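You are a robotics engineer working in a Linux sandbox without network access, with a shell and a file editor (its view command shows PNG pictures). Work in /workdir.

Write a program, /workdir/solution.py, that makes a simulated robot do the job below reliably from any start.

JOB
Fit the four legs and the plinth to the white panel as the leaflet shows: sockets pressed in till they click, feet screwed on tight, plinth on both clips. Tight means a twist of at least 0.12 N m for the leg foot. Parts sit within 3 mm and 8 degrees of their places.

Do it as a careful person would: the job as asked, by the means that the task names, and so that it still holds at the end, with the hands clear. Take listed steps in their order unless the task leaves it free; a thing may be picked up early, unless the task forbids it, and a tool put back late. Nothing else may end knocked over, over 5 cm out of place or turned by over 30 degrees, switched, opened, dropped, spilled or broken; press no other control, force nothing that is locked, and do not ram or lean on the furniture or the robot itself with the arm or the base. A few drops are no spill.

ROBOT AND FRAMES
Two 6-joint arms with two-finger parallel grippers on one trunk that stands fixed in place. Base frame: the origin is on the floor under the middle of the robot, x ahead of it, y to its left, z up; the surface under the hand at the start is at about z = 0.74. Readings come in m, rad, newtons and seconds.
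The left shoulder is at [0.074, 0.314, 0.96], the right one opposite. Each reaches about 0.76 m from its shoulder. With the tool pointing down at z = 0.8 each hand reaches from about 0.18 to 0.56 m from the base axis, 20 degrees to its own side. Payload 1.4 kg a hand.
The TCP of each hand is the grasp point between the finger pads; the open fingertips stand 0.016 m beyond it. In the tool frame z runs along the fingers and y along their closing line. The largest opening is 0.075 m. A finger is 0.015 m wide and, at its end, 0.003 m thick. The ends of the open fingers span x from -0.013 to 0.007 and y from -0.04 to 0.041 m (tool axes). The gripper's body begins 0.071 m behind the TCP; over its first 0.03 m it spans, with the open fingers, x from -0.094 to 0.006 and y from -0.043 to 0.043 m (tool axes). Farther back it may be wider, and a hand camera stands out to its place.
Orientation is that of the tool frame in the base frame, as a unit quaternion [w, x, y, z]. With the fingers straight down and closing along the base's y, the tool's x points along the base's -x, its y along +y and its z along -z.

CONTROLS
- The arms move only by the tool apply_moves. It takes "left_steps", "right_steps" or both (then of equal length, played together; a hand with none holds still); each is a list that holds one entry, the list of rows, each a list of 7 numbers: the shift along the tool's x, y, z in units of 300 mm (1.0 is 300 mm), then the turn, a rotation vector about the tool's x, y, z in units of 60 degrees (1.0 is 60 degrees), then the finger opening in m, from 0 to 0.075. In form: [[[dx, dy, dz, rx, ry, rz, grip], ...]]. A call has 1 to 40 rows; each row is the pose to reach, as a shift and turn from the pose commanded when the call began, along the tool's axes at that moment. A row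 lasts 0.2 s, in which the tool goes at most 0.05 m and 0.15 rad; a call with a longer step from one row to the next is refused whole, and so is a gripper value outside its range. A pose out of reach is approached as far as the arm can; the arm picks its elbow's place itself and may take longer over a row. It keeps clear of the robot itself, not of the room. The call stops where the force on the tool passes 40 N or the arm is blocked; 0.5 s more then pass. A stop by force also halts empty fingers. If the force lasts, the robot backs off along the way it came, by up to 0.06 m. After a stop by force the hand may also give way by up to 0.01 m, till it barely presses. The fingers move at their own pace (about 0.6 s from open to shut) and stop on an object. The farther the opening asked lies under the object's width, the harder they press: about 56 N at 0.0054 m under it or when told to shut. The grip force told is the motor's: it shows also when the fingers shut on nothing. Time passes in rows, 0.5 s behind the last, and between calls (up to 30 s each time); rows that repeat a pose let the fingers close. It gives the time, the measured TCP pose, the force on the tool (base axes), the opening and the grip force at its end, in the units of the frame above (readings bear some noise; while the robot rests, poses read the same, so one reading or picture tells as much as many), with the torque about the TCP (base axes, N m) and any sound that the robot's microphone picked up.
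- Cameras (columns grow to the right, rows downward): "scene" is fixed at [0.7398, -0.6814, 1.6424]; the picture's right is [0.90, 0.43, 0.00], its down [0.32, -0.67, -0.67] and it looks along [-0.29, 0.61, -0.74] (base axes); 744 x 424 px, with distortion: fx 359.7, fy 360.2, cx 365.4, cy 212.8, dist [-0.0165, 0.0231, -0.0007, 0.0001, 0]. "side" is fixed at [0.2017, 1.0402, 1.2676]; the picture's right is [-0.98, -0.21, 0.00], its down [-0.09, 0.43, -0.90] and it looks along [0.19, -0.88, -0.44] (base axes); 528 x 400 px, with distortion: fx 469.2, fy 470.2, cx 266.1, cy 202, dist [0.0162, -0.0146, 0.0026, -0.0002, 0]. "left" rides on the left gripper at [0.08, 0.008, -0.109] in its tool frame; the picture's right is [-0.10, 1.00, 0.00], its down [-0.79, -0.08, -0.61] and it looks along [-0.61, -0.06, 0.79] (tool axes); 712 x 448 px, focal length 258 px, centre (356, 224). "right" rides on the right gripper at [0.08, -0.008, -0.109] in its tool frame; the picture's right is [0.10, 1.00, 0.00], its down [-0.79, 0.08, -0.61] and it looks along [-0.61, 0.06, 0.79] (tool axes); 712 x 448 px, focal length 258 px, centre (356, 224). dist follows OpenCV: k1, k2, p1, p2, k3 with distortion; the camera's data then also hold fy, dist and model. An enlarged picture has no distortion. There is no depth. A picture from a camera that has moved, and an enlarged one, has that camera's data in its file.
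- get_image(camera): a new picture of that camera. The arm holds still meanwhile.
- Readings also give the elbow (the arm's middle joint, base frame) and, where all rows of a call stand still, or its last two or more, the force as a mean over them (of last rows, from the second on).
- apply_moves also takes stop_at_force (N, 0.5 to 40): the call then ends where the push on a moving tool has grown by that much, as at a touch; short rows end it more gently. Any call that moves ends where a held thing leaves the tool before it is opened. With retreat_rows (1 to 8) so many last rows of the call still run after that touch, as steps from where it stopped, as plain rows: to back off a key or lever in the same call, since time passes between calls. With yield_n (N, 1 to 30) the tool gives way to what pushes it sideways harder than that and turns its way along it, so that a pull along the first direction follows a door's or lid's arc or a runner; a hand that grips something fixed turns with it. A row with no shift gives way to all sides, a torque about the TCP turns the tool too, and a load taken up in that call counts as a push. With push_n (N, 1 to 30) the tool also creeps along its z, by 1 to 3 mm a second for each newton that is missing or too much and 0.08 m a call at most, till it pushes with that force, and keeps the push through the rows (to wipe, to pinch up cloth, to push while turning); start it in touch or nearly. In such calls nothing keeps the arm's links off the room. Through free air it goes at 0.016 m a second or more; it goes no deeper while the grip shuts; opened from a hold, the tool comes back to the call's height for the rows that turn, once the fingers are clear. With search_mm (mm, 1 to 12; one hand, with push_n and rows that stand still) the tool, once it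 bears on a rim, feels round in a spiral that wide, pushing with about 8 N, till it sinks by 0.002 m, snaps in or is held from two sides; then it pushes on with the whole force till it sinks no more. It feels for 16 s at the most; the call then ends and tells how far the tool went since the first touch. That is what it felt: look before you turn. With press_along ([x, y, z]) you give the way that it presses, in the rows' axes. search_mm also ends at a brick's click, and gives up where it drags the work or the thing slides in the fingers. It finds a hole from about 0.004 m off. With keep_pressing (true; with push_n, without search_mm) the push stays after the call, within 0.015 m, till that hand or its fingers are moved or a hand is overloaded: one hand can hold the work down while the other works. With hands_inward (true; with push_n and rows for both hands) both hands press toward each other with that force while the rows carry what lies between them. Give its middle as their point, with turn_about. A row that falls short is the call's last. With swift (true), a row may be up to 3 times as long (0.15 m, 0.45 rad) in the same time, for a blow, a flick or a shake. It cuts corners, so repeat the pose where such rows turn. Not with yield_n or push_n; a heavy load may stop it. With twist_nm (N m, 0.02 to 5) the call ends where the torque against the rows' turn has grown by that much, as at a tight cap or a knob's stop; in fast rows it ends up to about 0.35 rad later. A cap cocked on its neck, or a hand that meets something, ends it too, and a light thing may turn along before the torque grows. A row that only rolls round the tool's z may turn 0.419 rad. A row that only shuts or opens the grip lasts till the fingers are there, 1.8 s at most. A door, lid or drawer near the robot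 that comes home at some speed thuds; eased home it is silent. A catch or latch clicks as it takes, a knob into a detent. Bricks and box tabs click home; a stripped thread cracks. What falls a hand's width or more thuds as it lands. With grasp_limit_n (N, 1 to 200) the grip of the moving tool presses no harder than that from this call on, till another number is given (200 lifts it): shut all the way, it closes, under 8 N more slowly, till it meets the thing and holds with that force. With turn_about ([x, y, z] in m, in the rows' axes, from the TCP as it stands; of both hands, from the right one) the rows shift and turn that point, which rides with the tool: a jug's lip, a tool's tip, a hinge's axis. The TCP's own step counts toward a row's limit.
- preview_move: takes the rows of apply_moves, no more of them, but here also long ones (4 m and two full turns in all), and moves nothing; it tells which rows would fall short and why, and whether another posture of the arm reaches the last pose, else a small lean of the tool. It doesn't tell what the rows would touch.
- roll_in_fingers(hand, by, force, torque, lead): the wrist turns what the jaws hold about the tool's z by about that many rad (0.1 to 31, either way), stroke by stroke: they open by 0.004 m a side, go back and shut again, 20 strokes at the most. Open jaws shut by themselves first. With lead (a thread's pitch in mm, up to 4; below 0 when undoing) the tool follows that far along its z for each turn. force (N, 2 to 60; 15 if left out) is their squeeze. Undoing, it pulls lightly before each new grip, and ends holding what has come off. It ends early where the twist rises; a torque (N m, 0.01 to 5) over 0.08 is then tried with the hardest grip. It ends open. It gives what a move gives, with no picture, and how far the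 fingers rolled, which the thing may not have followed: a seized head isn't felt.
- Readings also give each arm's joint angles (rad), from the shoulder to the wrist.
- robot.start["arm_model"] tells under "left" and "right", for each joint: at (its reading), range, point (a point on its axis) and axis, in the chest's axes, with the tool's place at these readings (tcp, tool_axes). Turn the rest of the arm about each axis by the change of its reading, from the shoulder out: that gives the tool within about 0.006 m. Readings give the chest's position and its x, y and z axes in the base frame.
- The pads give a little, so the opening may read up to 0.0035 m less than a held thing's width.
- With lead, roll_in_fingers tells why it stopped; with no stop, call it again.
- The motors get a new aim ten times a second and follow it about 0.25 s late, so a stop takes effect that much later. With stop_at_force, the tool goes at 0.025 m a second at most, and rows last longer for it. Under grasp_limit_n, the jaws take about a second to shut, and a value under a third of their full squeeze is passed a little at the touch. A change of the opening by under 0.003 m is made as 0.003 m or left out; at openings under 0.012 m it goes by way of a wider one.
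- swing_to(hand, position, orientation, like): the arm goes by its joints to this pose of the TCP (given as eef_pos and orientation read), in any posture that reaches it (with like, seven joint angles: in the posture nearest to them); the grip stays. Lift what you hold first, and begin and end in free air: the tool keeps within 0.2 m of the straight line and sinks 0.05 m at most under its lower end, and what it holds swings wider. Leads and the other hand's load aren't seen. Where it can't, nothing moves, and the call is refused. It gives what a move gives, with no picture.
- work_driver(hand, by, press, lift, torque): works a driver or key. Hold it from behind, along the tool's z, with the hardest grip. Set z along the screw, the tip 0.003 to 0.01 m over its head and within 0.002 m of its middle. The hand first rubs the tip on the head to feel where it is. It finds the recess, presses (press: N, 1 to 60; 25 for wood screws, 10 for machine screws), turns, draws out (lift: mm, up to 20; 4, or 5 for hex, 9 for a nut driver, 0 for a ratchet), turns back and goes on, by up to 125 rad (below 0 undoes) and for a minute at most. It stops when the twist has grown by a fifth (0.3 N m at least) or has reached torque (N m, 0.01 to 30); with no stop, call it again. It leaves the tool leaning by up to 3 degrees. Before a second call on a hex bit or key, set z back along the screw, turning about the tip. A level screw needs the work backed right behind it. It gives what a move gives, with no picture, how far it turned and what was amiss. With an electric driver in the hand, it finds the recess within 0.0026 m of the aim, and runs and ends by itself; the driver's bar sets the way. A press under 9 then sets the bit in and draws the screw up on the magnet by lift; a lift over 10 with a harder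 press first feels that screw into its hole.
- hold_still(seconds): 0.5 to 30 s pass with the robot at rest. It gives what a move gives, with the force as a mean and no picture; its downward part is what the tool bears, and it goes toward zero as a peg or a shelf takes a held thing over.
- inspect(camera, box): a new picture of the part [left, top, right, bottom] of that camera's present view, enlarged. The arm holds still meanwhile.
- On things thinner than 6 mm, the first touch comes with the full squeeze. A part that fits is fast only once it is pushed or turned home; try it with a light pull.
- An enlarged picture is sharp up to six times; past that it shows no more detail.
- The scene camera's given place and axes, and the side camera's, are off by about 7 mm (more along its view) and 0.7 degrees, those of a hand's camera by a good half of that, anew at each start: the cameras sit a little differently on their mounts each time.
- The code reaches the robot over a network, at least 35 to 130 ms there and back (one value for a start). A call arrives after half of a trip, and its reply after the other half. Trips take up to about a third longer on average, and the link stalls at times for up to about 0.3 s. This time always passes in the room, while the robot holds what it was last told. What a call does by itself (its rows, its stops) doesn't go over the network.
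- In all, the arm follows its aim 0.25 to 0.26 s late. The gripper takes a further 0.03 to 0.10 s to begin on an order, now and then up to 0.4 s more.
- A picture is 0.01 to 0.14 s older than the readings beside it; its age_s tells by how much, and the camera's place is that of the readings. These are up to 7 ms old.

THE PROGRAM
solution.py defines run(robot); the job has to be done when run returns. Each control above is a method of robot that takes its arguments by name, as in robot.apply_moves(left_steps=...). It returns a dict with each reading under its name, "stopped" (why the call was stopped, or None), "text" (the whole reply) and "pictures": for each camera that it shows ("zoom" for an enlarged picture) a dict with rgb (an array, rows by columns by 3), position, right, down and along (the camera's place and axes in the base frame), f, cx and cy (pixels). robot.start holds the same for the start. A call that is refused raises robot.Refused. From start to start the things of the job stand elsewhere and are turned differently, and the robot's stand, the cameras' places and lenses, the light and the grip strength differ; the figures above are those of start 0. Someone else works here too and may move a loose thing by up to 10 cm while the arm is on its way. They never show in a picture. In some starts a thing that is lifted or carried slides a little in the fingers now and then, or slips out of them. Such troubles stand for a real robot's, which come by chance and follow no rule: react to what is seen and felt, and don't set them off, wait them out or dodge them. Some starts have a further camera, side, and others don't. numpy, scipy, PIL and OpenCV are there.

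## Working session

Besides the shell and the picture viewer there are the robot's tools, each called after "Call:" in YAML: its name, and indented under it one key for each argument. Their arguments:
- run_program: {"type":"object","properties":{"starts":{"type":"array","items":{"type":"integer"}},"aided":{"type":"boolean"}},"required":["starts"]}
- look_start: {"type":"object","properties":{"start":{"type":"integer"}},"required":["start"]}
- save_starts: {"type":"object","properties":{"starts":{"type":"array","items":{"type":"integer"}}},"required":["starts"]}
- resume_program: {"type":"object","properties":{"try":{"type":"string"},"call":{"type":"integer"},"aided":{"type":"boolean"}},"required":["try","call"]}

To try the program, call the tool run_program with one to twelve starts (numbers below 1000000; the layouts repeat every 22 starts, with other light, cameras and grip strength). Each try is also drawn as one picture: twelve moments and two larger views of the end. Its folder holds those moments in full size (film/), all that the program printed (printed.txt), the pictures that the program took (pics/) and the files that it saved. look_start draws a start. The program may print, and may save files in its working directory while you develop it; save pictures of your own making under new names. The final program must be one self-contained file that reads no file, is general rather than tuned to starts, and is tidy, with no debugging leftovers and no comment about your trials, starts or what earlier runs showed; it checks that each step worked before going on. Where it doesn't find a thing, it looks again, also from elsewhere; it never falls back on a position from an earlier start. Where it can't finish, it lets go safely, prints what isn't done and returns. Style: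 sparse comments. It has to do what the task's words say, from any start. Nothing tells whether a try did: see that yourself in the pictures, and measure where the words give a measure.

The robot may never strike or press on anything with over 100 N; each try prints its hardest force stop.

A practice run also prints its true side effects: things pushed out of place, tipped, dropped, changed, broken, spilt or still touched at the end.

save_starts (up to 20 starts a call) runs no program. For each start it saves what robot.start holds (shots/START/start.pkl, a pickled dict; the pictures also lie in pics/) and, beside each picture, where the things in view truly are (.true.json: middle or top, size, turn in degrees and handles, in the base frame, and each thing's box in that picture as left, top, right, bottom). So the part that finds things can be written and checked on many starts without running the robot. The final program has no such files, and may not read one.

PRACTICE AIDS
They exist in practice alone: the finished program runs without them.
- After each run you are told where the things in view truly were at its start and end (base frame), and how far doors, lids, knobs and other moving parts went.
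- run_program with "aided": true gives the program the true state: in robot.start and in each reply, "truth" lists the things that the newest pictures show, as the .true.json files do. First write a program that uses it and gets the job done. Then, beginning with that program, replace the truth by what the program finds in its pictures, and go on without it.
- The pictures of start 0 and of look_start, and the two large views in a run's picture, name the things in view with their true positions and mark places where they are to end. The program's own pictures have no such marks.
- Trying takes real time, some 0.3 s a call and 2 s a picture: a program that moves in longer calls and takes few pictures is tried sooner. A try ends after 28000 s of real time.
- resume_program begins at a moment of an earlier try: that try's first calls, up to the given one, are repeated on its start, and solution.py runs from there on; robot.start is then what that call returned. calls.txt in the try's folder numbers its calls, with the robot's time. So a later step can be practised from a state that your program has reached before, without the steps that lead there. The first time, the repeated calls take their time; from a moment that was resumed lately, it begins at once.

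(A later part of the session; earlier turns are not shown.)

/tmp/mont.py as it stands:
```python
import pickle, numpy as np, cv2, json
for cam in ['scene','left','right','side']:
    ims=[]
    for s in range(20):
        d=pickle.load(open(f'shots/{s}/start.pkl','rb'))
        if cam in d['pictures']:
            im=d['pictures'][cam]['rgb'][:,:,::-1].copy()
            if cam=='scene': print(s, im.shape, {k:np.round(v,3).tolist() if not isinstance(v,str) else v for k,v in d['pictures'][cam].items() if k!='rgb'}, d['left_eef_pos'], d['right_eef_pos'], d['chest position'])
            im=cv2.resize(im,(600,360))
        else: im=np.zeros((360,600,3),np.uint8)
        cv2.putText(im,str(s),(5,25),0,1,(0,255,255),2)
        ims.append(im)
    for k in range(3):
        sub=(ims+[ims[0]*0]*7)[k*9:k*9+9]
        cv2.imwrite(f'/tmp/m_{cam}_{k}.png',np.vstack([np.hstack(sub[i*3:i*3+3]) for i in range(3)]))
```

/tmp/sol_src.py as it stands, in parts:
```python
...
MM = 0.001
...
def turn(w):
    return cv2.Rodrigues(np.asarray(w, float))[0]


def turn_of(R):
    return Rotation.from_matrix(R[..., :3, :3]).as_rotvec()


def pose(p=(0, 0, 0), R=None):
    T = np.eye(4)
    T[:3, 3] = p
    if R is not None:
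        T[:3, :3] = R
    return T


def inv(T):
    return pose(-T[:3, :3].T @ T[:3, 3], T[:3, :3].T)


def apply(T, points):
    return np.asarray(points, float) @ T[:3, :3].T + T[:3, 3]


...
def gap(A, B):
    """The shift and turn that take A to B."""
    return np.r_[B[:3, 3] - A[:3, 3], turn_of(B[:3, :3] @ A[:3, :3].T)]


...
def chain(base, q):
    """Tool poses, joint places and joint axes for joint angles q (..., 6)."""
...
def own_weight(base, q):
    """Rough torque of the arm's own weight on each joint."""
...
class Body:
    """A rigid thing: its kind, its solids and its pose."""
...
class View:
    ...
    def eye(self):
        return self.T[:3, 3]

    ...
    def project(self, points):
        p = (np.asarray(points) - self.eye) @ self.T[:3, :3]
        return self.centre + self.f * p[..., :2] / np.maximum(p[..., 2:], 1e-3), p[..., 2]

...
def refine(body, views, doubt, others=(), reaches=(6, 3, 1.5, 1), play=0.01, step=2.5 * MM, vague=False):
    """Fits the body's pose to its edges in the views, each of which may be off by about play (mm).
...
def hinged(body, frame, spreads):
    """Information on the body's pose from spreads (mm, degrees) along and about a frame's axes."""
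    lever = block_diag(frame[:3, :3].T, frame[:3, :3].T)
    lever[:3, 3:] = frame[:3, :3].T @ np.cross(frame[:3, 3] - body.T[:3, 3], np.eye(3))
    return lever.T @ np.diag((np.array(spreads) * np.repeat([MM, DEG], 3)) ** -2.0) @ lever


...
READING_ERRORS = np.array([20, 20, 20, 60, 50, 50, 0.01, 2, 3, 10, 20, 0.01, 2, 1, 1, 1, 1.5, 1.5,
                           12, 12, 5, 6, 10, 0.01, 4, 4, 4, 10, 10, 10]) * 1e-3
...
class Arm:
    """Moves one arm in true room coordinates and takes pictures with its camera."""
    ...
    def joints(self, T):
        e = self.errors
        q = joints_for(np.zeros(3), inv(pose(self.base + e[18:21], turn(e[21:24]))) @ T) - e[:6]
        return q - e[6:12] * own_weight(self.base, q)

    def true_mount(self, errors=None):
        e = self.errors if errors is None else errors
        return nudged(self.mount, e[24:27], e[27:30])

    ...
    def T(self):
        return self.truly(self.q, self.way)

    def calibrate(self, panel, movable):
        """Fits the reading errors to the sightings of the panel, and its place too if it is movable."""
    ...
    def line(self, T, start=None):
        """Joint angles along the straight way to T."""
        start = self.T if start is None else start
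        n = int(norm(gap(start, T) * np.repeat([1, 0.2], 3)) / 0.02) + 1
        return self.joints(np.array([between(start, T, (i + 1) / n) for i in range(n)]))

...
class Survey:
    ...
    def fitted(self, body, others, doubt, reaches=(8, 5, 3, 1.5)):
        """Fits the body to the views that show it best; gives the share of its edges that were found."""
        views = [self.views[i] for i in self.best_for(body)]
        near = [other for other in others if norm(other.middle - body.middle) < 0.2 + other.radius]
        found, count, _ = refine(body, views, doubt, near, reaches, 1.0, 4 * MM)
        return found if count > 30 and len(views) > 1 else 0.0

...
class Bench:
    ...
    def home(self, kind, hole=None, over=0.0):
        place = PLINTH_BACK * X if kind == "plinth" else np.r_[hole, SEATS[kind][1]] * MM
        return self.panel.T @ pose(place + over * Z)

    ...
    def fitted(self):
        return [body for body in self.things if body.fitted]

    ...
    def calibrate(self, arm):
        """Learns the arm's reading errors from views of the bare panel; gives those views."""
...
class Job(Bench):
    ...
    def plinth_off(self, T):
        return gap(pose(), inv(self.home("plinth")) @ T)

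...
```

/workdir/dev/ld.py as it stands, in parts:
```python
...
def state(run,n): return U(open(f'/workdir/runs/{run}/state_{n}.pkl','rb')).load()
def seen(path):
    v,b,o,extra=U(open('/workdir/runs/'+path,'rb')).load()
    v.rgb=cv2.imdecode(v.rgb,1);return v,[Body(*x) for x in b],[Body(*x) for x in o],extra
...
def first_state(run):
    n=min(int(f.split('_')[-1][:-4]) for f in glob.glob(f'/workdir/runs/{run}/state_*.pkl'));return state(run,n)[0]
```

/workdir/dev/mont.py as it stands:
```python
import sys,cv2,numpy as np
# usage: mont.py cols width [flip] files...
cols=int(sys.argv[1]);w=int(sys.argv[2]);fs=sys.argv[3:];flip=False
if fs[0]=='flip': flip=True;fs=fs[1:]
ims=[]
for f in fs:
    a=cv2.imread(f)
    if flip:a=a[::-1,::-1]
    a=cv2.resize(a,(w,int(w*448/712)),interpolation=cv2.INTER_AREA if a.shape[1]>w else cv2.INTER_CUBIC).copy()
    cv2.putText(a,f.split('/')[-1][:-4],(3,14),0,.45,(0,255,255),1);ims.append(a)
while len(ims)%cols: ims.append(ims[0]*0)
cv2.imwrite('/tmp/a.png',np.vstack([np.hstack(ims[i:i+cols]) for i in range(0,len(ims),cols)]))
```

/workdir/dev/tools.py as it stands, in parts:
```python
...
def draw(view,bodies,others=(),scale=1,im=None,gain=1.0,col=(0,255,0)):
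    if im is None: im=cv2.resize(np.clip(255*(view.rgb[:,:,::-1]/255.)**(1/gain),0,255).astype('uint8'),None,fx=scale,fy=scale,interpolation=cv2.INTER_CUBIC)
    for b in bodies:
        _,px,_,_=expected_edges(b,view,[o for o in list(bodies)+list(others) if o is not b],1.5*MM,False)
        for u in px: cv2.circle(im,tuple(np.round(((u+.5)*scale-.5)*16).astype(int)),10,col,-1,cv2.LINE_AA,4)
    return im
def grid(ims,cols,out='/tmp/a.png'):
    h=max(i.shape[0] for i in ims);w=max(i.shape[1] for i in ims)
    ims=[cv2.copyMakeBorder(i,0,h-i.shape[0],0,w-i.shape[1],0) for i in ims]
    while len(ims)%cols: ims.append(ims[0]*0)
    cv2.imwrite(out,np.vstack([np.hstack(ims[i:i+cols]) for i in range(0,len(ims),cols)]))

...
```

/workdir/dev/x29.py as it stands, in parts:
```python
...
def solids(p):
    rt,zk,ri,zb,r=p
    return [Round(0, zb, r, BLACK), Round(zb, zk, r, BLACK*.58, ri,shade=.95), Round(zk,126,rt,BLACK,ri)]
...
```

View /tmp/a.png

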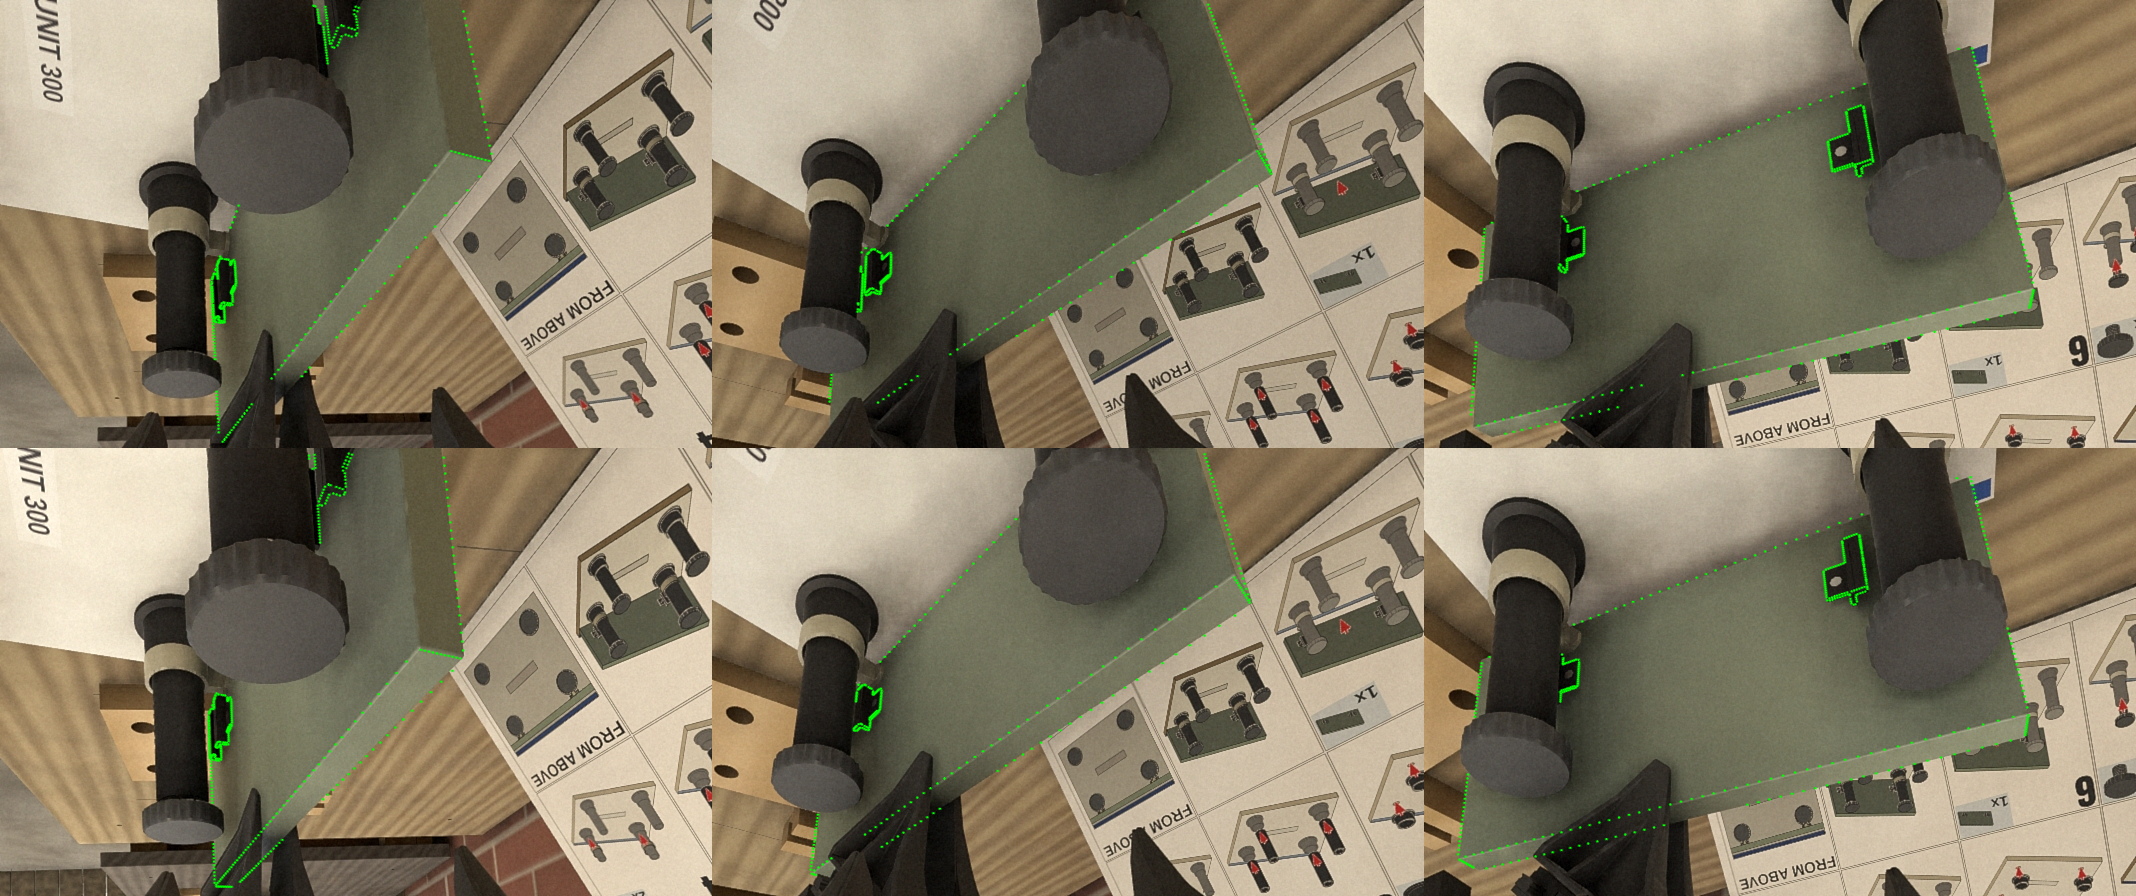

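```bash
cd /workdir/dev; ./L 052_start5 | awk '/== checkpoint 1210/{f=1} f' | grep -E 'anchor|measure|!!!' | head -14; cat > /tmp/x7.py <<'EOF'
exec(open('ld.py').read())
for run,n in (('052_start5',1210),('052_start5',1236),('052_start5',1377),('052_start5',1455),('052_start5',1546),('052_start5',1612)):
    B=state(run,n)[0];a=B.arms[1];r=a.reply
    j=np.array(r['right_joint angles'])
    print(n,'q',a.q,'aim-q',((a.aim-a.q)*1e3).round(0) if a.aim is not None else None,'read',j,'F',r['right_contact_force'],'w',r['right_gripper_width'])
    print('   ',np.round(j-a.q*[1,1,-1,-1,1,1],3),np.round(j+a.q*[1,1,-1,-1,1,1],3))
print(a.errors*1e3)
print(pickle.load(open('../shots/5/start.pkl','rb'))['arm_model']['right'])
EOF
python3 /tmp/x7.py; sed -n '1345,1362p' ../runs/052_start5/calls.txt | cut -c1-200
```

```text
  anchor 0.88 406 [  0.2  -0.8  -1.5 -10.1   2.7  -0.5]
  anchor 0.76 350 [ 0.6 -0.3 -1.1 -6.6  1.1  2.3]
  anchor 0.61 356 [ 0.6 -0.4 -1.2 -6.3 -0.6  3.3]
measure plinth 0.33 263 [-10.8  -2.6  -1.8 -14.6 109.  -12.7]
!!!!! the plinth is not to be seen
!!!!! the panel is not to be seen
  anchor 0.88 372 [  0.3   0.3  -1.1 -10.6   0.2   2.3]
  anchor 0.86 357 [ 0.6  0.2 -1.3 -7.2  0.5  2.8]
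  anchor 0.85 342 [ 0.9  0.3 -1.  -2.2 -2.1  3.3]
measure plinth 0.78 625 [-3.8  0.9  0.4 13.1 -7.  -2.4]
  anchor 0.83 365 [ 1.3  1.4 -1.5 -9.9  2.3  2.2]
  anchor 0.56 315 [ 0.8 -0.  -1.  -5.5  0.9  4.3]
  anchor 0.51 277 [ 0.7 -0.5 -1.5 -5.6  2.9 12. ]
measure plinth 0.25 206 [-12.8   3.    3.8  15.3  64.9   1.8]
1210 q [-0.7492 -0.4614  0.2563 -0.4574 -0.0081 -0.0106] aim-q [-8. -3.  0. -3.  3. -0.] read [-0.749 -0.463  0.     1.827  1.112  1.58   0.01 ] F [4.5, 0.6, 4.5] w 0.0748
1345 2342.5 s apply_moves
1346 2344.7 s apply_moves
1347 2344.8 s inspect
1348 2346.1 s apply_moves
1349 2347.5 s apply_moves
1350 2348.7 s apply_moves
1351 2351.9 s apply_moves
1352 2354.0 s apply_moves
1353 2354.1 s get_image
1354 2354.2 s inspect
1355 2356.2 s apply_moves
1356 2356.3 s get_image
1357 2356.5 s inspect
1358 2358.2 s apply_moves
1359 2358.3 s get_image
1360 2358.4 s inspect
1361 2360.9 s apply_moves
1362 2362.8 s apply_movesTraceback (most recent call last):
  File "/tmp/x7.py", line 6, in <module>
    print('   ',np.round(j-a.q*[1,1,-1,-1,1,1],3),np.round(j+a.q*[1,1,-1,-1,1,1],3))
                         ~^~~~~~~~~~~~~~~~~~~~
ValueError: operands could not be broadcast together with shapes (7,) (6,) 
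```

```bash
cd /workdir/dev; cat > /tmp/x7.py <<'EOF'
exec(open('ld.py').read())
for run,n in (('052_start5',1210),('052_start5',1236),('052_start5',1377),('052_start5',1455),('052_start5',1546),('052_start5',1612)):
    B=state(run,n)[0];a=B.arms[1];r=a.reply
    j=np.array(r['right_joint angles']);jq=np.array([j[0],j[1],j[3]-np.pi/2,j[4]-np.pi/2,np.pi/2-j[5],-j[6]])
    print(n,'q',a.q,'aim-q',((a.aim-a.q)*1e3).round(0) if a.aim is not None else None,'read-q',((jq-a.q)*1e3).round(0),'F',r['right_contact_force'],'w',r['right_gripper_width'])
    print('   fk(read)-eef',(chain(a.base,jq)[0][:3,3]-r['right_eef_pos'])*1e3, 'borne',(a.borne*1e3).round(0))
print(a.errors*1e3)
print(pickle.load(open('../shots/5/start.pkl','rb'))['arm_model']['right'])
EOF
python3 /tmp/x7.py
```

```text
1210 q [-0.7492 -0.4614  0.2563 -0.4574 -0.0081 -0.0106] aim-q [-8. -3.  0. -3.  3. -0.] read-q [ 0. -2. -0. -1. -1.  1.] F [4.5, 0.6, 4.5] w 0.0748
   fk(read)-eef [-0.0335 -0.1851  0.556 ] borne [0. 0. 0. 0. 0. 0.]
1236 q [ 0.3462  1.0435 -0.9454 -0.4547  0.6897  0.8387] aim-q [  4. -41. -24. -38.  31.   1.] read-q [-0. -4.  5. -2.  0. -1.] F [-0.3, -0.6, -6.8] w 0.0158
   fk(read)-eef [-0.1793 -0.1521  0.5991] borne [  0. -27. -15. -19.  42.  -8.]
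1377 q [ 0.3456  1.123  -1.1194 -0.3701  0.6715  0.8475] aim-q [  5.  11. -78.  11.  36.   0.] read-q [ 0.  1. -1.  2.  0.  1.] F [-5.4, -2.1, -5.1] w 0.0158
   fk(read)-eef [-0.4003  0.1028 -0.2263] borne [  0. -26. -14. -16.  41.  -9.]
1455 q [ 0.3413  1.0558 -1.0575 -0.352   0.7003  0.8512] aim-q [  6. -16. -58. -11.  57.  -1.] read-q [ 1.  3. -7.  3.  2.  1.] F [-1.1, -1.1, -6.1] w 0.0158
   fk(read)-eef [0.0818 0.6511 0.4076] borne [  0. -37. -20. -20.  62. -14.]
1546 q [ 0.3062  0.9422 -0.7066 -0.6573  0.7877  0.8118] aim-q [ -4. -23. -25. -57.  39.   6.] read-q [-1. -1.  3. -3. -1.  0.] F [-4.3, -0.8, -4.4] w 0.0158
   fk(read)-eef [ 0.3813 -0.6956 -0.1842] borne [  0. -28. -17. -25.  51. -10.]
1612 q [ 0.3095  0.9498 -0.7257 -0.6468  0.7853  0.8136] aim-q [ -3. -34. -17. -51.  38.   2.] read-q [-0. -1. -0.  1.  1.  1.] F [5.7, 0.0, -4.1] w 0.0158
   fk(read)-eef [ 0.0112 -0.2123  0.4293] borne [  0. -26. -15. -22.  46. -10.]
[  11.1478   -1.1271    2.9163 -122.8743  -41.6292  -12.4559    0.        0.4071    0.5423    1.2936    7.1907    0.       -1.6379    0.3603   -0.4173   -0.0404
   -0.4444   -0.3139  -21.5839    3.6642    5.5694    0.5601   -6.0423    0.       -0.0247    3.0202   -0.3264    5.1457   -1.2427   -1.8412]
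{'at': [0.57456, 0.3283, 0.0, 1.50971, 1.31179, 1.56347, 0.57002], 'range': [[-2.58309, 3.01942], [-1.53589, 2.05949], [0.0, 0.0], [0.03491, 3.05433], [-1.53589, 1.53589], [0.03491, 3.10669], [-2.05949, 2.05949]], 'point': [[0.06, -0.3, -0.0409], [0.0768, -0.2891, 0.0], [0.0768, -0.2891, 0.0], [0.1482, -0.2429, 0.2499], [0.3599, -0.1058, 0.2431], [0.3926, -0.0847, 0.1688], [0.359, -0.1061, 0.1338]], 'axis': [[0.0, 0.0, 1.0], [-0.5435, 0.8394, 0.0], [0.0, 0.0, 0.0], [-0.5435, 0.8394, 0.0], [-0.5435, 0.8394, 0.0], [-0.8394, -0.5434, 0.0081], [-0.0107, 0.0017, -0.9999]], 'slides': [False, False, False, False, False, False, False], 'tcp': [0.3136, -0.1061, 0.0033], 'tool_axes': [[-0.9999, -0.0044, 0.0107], [-0.0044, 1.0, 0.0018], [-0.0107, 0.0017, -0.9999]]}
```

```bash
cd /workdir/dev; cat > /tmp/x8.py <<'EOF'
exec(open('ld.py').read())
ims=[]
for i in (127,128,130,131,143,144):
    v,b,o,_=seen('052_start5/v%d_measure.pkl'%i)
    im=draw(v,b[:1],o,gain=1.5)
    h=v.hidden[-1]
    for s in h.solids[:5]:
        for p,q in s.lines: cv2.line(im,*[tuple(v.project(apply(h.T,x))[0].astype(int)) for x in (p,q)],(0,0,255),1)
    cv2.putText(im,str(i),(3,25),0,0.8,(0,255,255),2);ims.append(im)
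grid(ims,2)
EOF
python3 /tmp/x8.py
```

```text
(no output)
```

View /tmp/a.png

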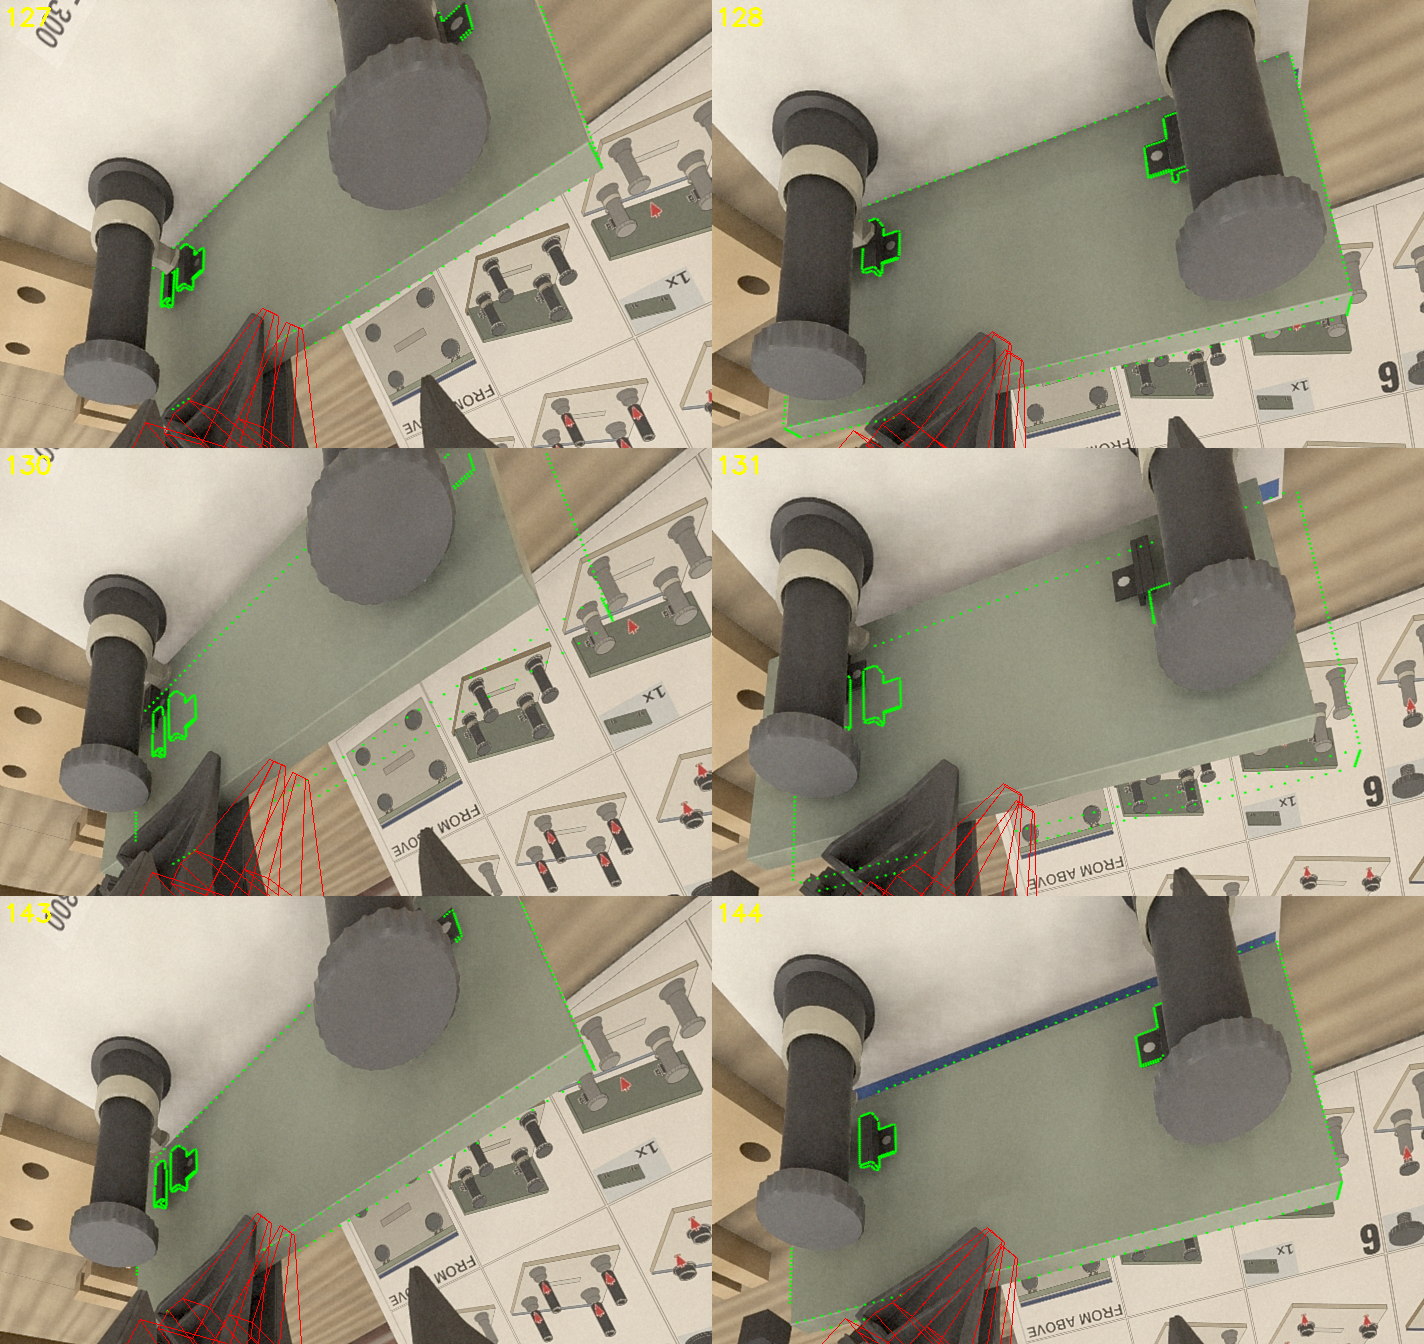

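```bash
cd /workdir/dev; cat > /tmp/x7.py <<'EOF'
exec(open('ld.py').read())
for run,n in (('052_start5',1236),('052_start5',1377),('052_start5',1546),('052_start5',1612)):
    B=state(run,n)[0];a=B.arms[1]
    for r in (a.reply,B.arms[0].reply):
        j=np.array(r['right_joint angles']);jq=np.array([j[0],j[1],j[3]-np.pi/2,j[4]-np.pi/2,np.pi/2-j[5],-j[6]])
        print(n,r['clock'],jq,r['right_eef_pos'],r['right_contact_force'])
    print('   aim',a.aim,chain(a.base,a.aim)[0][:3,3])
print(a.reply['text'])
EOF
python3 /tmp/x7.py; grep -n -E '#13(5|6)[0-9]' ../runs/052_start5/log.txt | cut -c1-200
```

```text
1236 2172.8 [ 0.346   1.04   -0.9408 -0.4568  0.6898  0.838 ] [0.5483, -0.0382, 0.9092] [-0.3, -0.6, -6.8]
1236 2182.1 [ 0.347   1.04   -0.9408 -0.4568  0.6898  0.838 ] [0.5482, -0.0378, 0.9098] [-4.1, -1.1, -5.9]
   aim [ 0.3498  1.0024 -0.9696 -0.4923  0.7203  0.8396] [ 0.5577 -0.0279  0.9433]
1377 2368.1 [ 0.346   1.124  -1.1208 -0.3678  0.6718  0.848 ] [0.5573, -0.0384, 0.9132] [-5.4, -2.1, -5.1]
1377 2374.9 [ 0.346   1.112  -1.1098 -0.3788  0.6718  0.848 ] [0.558, -0.0379, 0.9172] [-10.1, -4.5, -6.0]
   aim [ 0.3505  1.1336 -1.1973 -0.3589  0.7071  0.848 ] [ 0.5615 -0.0283  0.933 ]
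1546 2630.0 [ 0.305   0.941  -0.7038 -0.6598  0.7868  0.812 ] [0.5516, -0.0446, 0.9088] [-4.3, -0.8, -4.4]
1546 2636.7 [ 0.305   0.941  -0.7038 -0.6598  0.7868  0.812 ] [0.5519, -0.045, 0.9086] [-2.7, -0.9, -4.9]
   aim [ 0.302   0.9189 -0.7317 -0.714   0.8266  0.8177] [ 0.5661 -0.037   0.9366]
1612 2690.0 [ 0.309   0.949  -0.7258 -0.6458  0.7858  0.815 ] [0.5523, -0.0429, 0.9099] [5.7, 0.0, -4.1]
1612 2709.3 [ 0.309   0.953  -0.7298 -0.6438  0.7858  0.815 ] [0.5527, -0.0433, 0.9094] [0.5, -0.1, -4.4]
   aim [ 0.3065  0.9161 -0.7429 -0.6975  0.8231  0.8155] [ 0.5641 -0.0354  0.9402]
clock: 2690.0
left_eef_pos: [0.4206, 0.0694, 1.0423]
left_orientation: [0.278, 0.218, 0.932, -0.077]
left_contact_force: [2.2, -0.5, 0.5]
left_torque: [0.0, 0.04, -0.04]
left_gripper_width: 0.0747
left_finger_force: 0.0
left_joint angles: [0.574, 0.25, 0.0, 1.358, 0.949, 1.611, 0.103]
left_elbow: [0.132, 0.2541, 1.216]
right_eef_pos: [0.5523, -0.0429, 0.9099]
right_orientation: [0.281, -0.549, 0.722, 0.314]
right_contact_force: [5.7, 0.0, -4.1]
right_torque: [-0.07, 0.23, 0.09]
right_gripper_width: 0.0158
right_finger_force: 52.0
right_joint angles: [0.309, 0.949, 0.0, 0.845, 0.925, 0.785, -0.815]
right_elbow: [0.2841, -0.228, 1.114]
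right joints allow a turn about the tool's z of: [2.967, -1.222]
chest position: [0.0002, 0.0001, 0.9601]
chest axes: [[1.0, 0.0, -0.0001], [0.0, 1.0, 0.0], [0.0001, 0.0, 1.0]]
```

```bash
cd /workdir/dev; cat > /tmp/x7.py <<'EOF'
exec(open('ld.py').read())
B=state('052_start5',1377)[0];a=B.arms[1]
for i in (121,127,130,135,140,143,150,153):
    v,b,o,_=seen('052_start5/v%d_measure.pkl'%i);T=v.hidden[-1].T;q=a.joints(T)
    print(i,'truly',T[:3,3],'q',q,'read',chain(a.base,q)[0][:3,3],'plinth',B.plinth_off(b[0].T)*1e3)
print(B.panel.T, B.arms[0].errors*1e3)
EOF
python3 /tmp/x7.py; sed -n '/#13[0-9][0-9] /p' ../runs/052_start5/log.txt | head; python3 mont.py 1 2100 ../runs/052_start5/v132_fault.jpg; python3 -c "
import cv2;a=cv2.imread('/workdir/runs/052_start5/v132_fault.jpg');b=cv2.imread('/workdir/runs/052_start5/v123_fault.jpg');import numpy as np;cv2.imwrite('/tmp/a.png',np.vstack([a,b]))"
```

```text
121 truly [ 0.5508 -0.0258  0.9188] q [ 0.3462  1.0435 -0.9454 -0.4547  0.6897  0.8387] read [ 0.5483 -0.0382  0.9092] plinth [  1.0414  -7.2527  27.0203 -42.5021 128.8111 -11.9766]
127 truly [ 0.5515 -0.0312  0.8922] q [ 0.3392  0.9941 -0.7447 -0.614   0.6849  0.8605] read [ 0.549  -0.0433  0.8822] plinth [11.7356 -7.6256  1.721   9.5871 -2.1403  5.2482]
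130 truly [ 0.56   -0.0259  0.9233] q [ 0.3456  1.123  -1.1194 -0.37    0.6715  0.8475] read [ 0.5573 -0.0384  0.9132] plinth [ 6.1604 -1.3381 37.1397  2.1724 64.8601 -2.5884]
135 truly [ 0.5523 -0.028   0.8912] q [ 0.339   1.0264 -0.8002 -0.5818  0.7024  0.8554] read [ 0.5499 -0.0402  0.8817] plinth [ 9.549  -2.5155  2.0383  8.562   7.5501  7.9416]
140 truly [ 0.5445 -0.0275  0.89  ] q [ 0.3168  0.9113 -0.5244 -0.8181  0.809   0.8502] read [ 0.5434 -0.0389  0.8795] plinth [ 5.6873  1.8729  2.38   11.0575 -1.5286 37.5287]
143 truly [ 0.5531 -0.0332  0.919 ] q [ 0.3062  0.9422 -0.7066 -0.6573  0.7877  0.8118] read [ 0.5516 -0.0446  0.9088] plinth [  8.9744  -6.5993  28.1361 -13.9756  33.3068  -7.7612]
150 truly [ 0.5538 -0.0314  0.9202] q [ 0.3095  0.9498 -0.7256 -0.6467  0.7853  0.8136] read [ 0.5523 -0.0429  0.9099] plinth [  9.933   -7.3819  26.9065 -36.9001  28.6671  -0.4538]
153 truly [ 0.5405 -0.0278  0.907 ] q [ 0.3191  0.8867 -0.5499 -0.7722  0.7951  0.7779] read [ 0.5393 -0.0394  0.8966] plinth [ -3.4516  -2.5843  15.8465 -21.2607  49.2307 -14.2332]
[[ 0.9765  0.2153  0.      0.4368]
 [-0.2153  0.9765  0.      0.0254]
 [ 0.      0.      1.      0.758 ]
 [ 0.      0.      0.      1.    ]] [ -1.0154   8.32     9.1457 -44.1842  -0.1453 -21.1082   0.       0.538    1.3688  -1.8301   3.8707   0.      -1.4105  -0.2495  -0.1217   0.1117   0.4128  -0.0205
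  -0.0002   0.0017   4.1806   7.1027 -17.0456  -0.       0.0441   2.0311  -2.5688   3.0308   5.7875  -0.7276]
```

View /tmp/a.png

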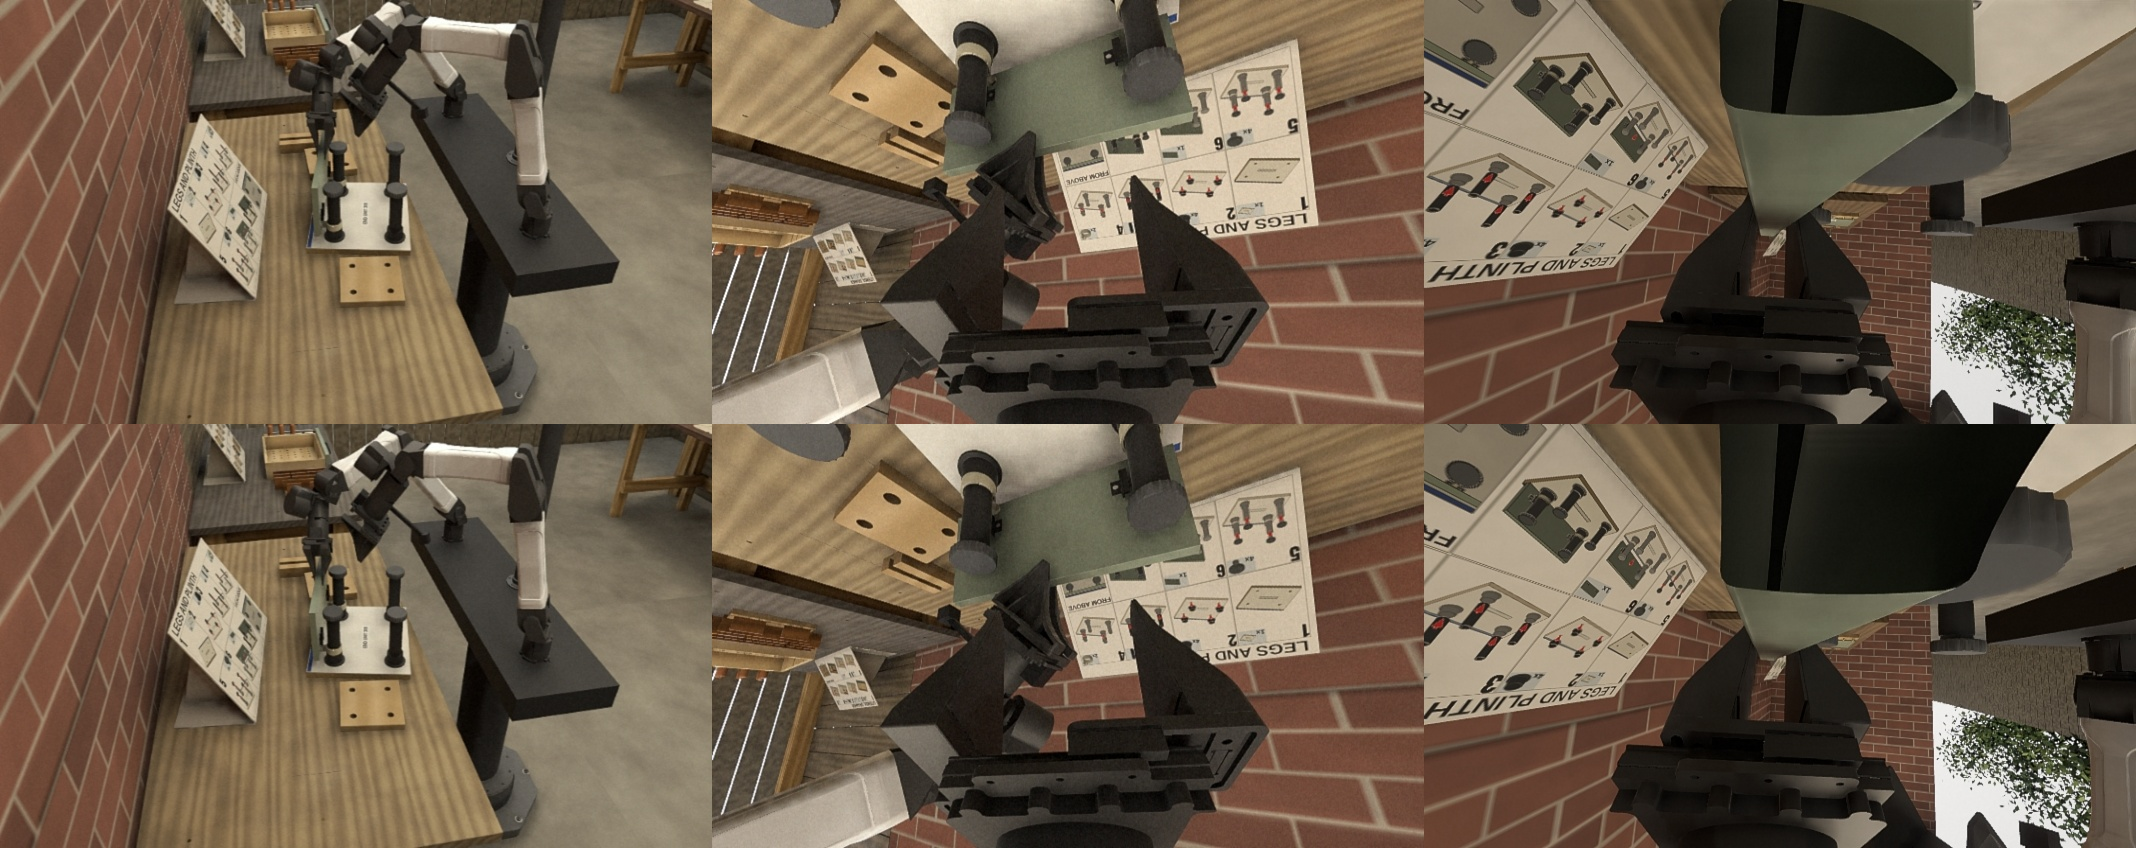

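```bash
cd /workdir/dev; cat > /tmp/x9.py <<'EOF'
exec(open('ld.py').read())
B=state('052_start5',1377)[0];a=B.arms[1];others=B.fitted()+[B.panel]
obs={}
def fitp(ids,d):
    S=[seen('052_start5/v%d_measure.pkl'%i) for i in ids];views=[s[0] for s in S]
    b=Body('plinth',B.home('plinth')@pose(np.array(d)*MM))
    f,c,_=refine(b,views,hinged(b,b.T,[8,8,8,4,3,3]),others,(7,5,3,1.5,1),0.2,vague=True)
    print(ids,f,B.plinth_off(b.T)*1e3);obs[ids[1]]=(a.joints(views[0].hidden[-1].T),b.T)
fitp((126,127,128),(11.7,-7.6,1.7));fitp((129,130,131),(-1,-18,26));fitp((120,121,122),(0.7,-15.7,27))
for i in (140,143,150,153):
    v,b,o,_=seen('052_start5/v%d_measure.pkl'%i);obs[i]=(a.joints(v.hidden[-1].T),b[0].T)
pickle.dump(obs,open('/tmp/obs.pkl','wb'))
EOF
python3 /tmp/x9.py; cat > /tmp/x10.py <<'EOF'
exec(open('ld.py').read())
obs=pickle.load(open('/tmp/obs.pkl','rb'))
old=Arm.truly
def make(lam,at,rows=6,w=1.0):
    def truly(self,q,way=0.0,errors=None):
        e=self.errors if errors is None else errors
        q1=q+e[:6]+e[6:12]*own_weight(self.base,q)+e[12:18]*way
        T,pl,ax=chain(np.zeros(3),q if at=='q' else q1)
        J=np.concatenate([np.cross(ax,T[...,None,:3,3]-pl),w*ax],-1)[...,:rows]
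        A=np.swapaxes(J,-1,-2)@J+lam**2*np.eye(rows)
        dq=(J@np.linalg.solve(A,np.broadcast_to(np.r_[e[18:21],0,0,0][:rows,None],A.shape[:-1]+(1,))))[...,0]
        return pose(self.base,turn(e[21:24]))@chain(np.zeros(3),q1+dq)[0]
    return truly
def chi(a,P):
    q,way,seen_,root=(np.array(v) for v in zip(*a.sightings))
    found=a.truly(q,way)@a.true_mount()@seen_
    miss=np.c_[found[:,:3,3]-P[:3,3],turn_of(found[:,:3,:3]@P[:3,:3].T)]
    return ((root@miss[...,None])**2).sum(),((a.errors/READING_ERRORS)**2).sum()
for name,f in [('old',old)]+[((l,at,w),make(l,at,6,w)) for w in (1,0.3) for at in ('q','q1') for l in (1e-3,0.005,0.01,0.02,0.03)]:
    Arm.truly=f
    B=first_state('052_start5');a=B.arms[1];a.calibrate(B.panel,False)
    out=[]
    for r,k in ((127,130),(127,121),(140,143),(140,153)):
        hold=inv(a.truly(obs[r][0]))@obs[r][1];out.append((gap(a.truly(obs[k][0])@hold,obs[k][1])*1e3).round(0)[:3])
    print(name,'chi %.1f %.1f'%chi(a,B.panel.T),*out,(a.errors[18:21]*1e3).round(1))
EOF
python3 /tmp/x10.py
```

```text
(126, 127, 128) 0.7825291883527924 [11.7339 -7.6289  1.7167  9.5593 -2.1308  5.2082]
(129, 130, 131) 0.7421136191067853 [ -1.3496 -17.6356  26.1147   7.0768 -15.7624  -5.0522]
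(120, 121, 122) 0.8369220384745192 [  0.8337 -15.1788  27.1167  -7.0482  17.3888  -3.3321]
old chi 38.5 12.4 [-23. -11.  -7.] [ -9. -11.  -2.] [-4. -2. -3.] [-1. -2. -4.] [-21.6   3.7   5.6]
(0.001, 'q', 1) chi 10.8 11.5 [-4. -3.  2.] [ -5. -10.   0.] [-3. -1. -2.] [-1. -2. -4.] [-21.9   5.8   4.2]
(0.005, 'q', 1) chi 10.9 11.5 [-6. -4.  0.] [ -5. -10.   0.] [-3. -1. -2.] [-1. -2. -4.] [-21.9   5.8   4.2]
(0.01, 'q', 1) chi 11.0 11.5 [-13.  -7.  -2.] [ -6. -10.  -0.] [-3. -1. -2.] [-1. -2. -4.] [-22.1   5.8   4.3]
(0.02, 'q', 1) chi 11.7 11.7 [-24. -11.  -7.] [ -8. -11.  -1.] [-4. -1. -3.] [-1. -2. -4.] [-22.5   5.9   4.4]
(0.03, 'q', 1) chi 13.2 12.1 [-29. -13.  -9.] [-10. -11.  -2.] [-5. -1. -3.] [-1. -2. -4.] [-23.1   5.9   4.8]
(0.001, 'q1', 1) chi 36.8 12.8 [-7. -5.  0.] [ -6. -10.  -0.] [-3. -1. -3.] [-1. -2. -4.] [-21.    4.    5.6]
(0.005, 'q1', 1) chi 36.9 12.8 [-10.  -6.  -1.] [ -6. -10.  -0.] [-4. -1. -3.] [-1. -2. -4.] [-21.    4.    5.6]
(0.01, 'q1', 1) chi 37.0 12.9 [-15.  -8.  -3.] [ -6. -10.  -0.] [-4. -1. -3.] [-1. -2. -4.] [-21.1   4.    5.6]
(0.02, 'q1', 1) chi 37.7 13.0 [-24. -11.  -7.] [ -8. -11.  -1.] [-4. -1. -3.] [-1. -2. -4.] [-21.4   3.9   5.8]
(0.03, 'q1', 1) chi 39.1 13.4 [-29. -13.  -9.] [-10. -11.  -2.] [-5. -2. -3.] [-1. -2. -4.] [-21.9   3.6   6. ]
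(0.001, 'q', 0.3) chi 10.8 11.5 [-4. -3.  2.] [ -5. -10.   0.] [-3. -1. -2.] [-1. -2. -4.] [-21.9   5.8   4.2]
(0.005, 'q', 0.3) chi 10.8 11.5 [-8. -5.  0.] [ -5. -10.   0.] [-3. -1. -2.] [-1. -2. -4.] [-22.    5.8   4.2]
(0.01, 'q', 0.3) chi 10.9 11.6 [-15.  -7.  -3.] [ -6. -10.  -0.] [-3. -1. -3.] [-1. -2. -4.] [-22.1   5.9   4.3]
(0.02, 'q', 0.3) chi 11.0 11.9 [-24. -11.  -7.] [ -8. -11.  -1.] [-4. -1. -3.] [-1. -2. -4.] [-22.7   6.2   4.8]
(0.03, 'q', 0.3) chi 11.5 12.5 [-26. -11.  -8.] [ -9. -11.  -2.] [-4. -1. -3.] [-1. -2. -4.] [-23.6   6.7   5.4]
(0.001, 'q1', 0.3) chi 36.8 12.8 [-7. -5.  0.] [ -6. -10.  -0.] [-3. -1. -3.] [-1. -2. -4.] [-21.    4.    5.6]
(0.005, 'q1', 0.3) chi 36.8 12.8 [-10.  -6.  -1.] [ -6. -10.  -0.] [-4. -1. -3.] [-1. -2. -4.] [-21.    4.    5.6]
(0.01, 'q1', 0.3) chi 36.9 12.9 [-16.  -8.  -4.] [ -7. -10.  -1.] [-4. -1. -3.] [-1. -2. -4.] [-21.1   4.    5.7]
(0.02, 'q1', 0.3) chi 37.4 13.3 [-24. -11.  -7.] [ -8. -11.  -2.] [-4. -1. -3.] [-1. -2. -4.] [-21.6   4.1   6.2]
(0.03, 'q1', 0.3) chi 38.1 13.9 [-26. -12.  -8.] [ -9. -11.  -2.] [-5. -1. -3.] [-1. -2. -4.] [-22.2   4.2   6.9]
```

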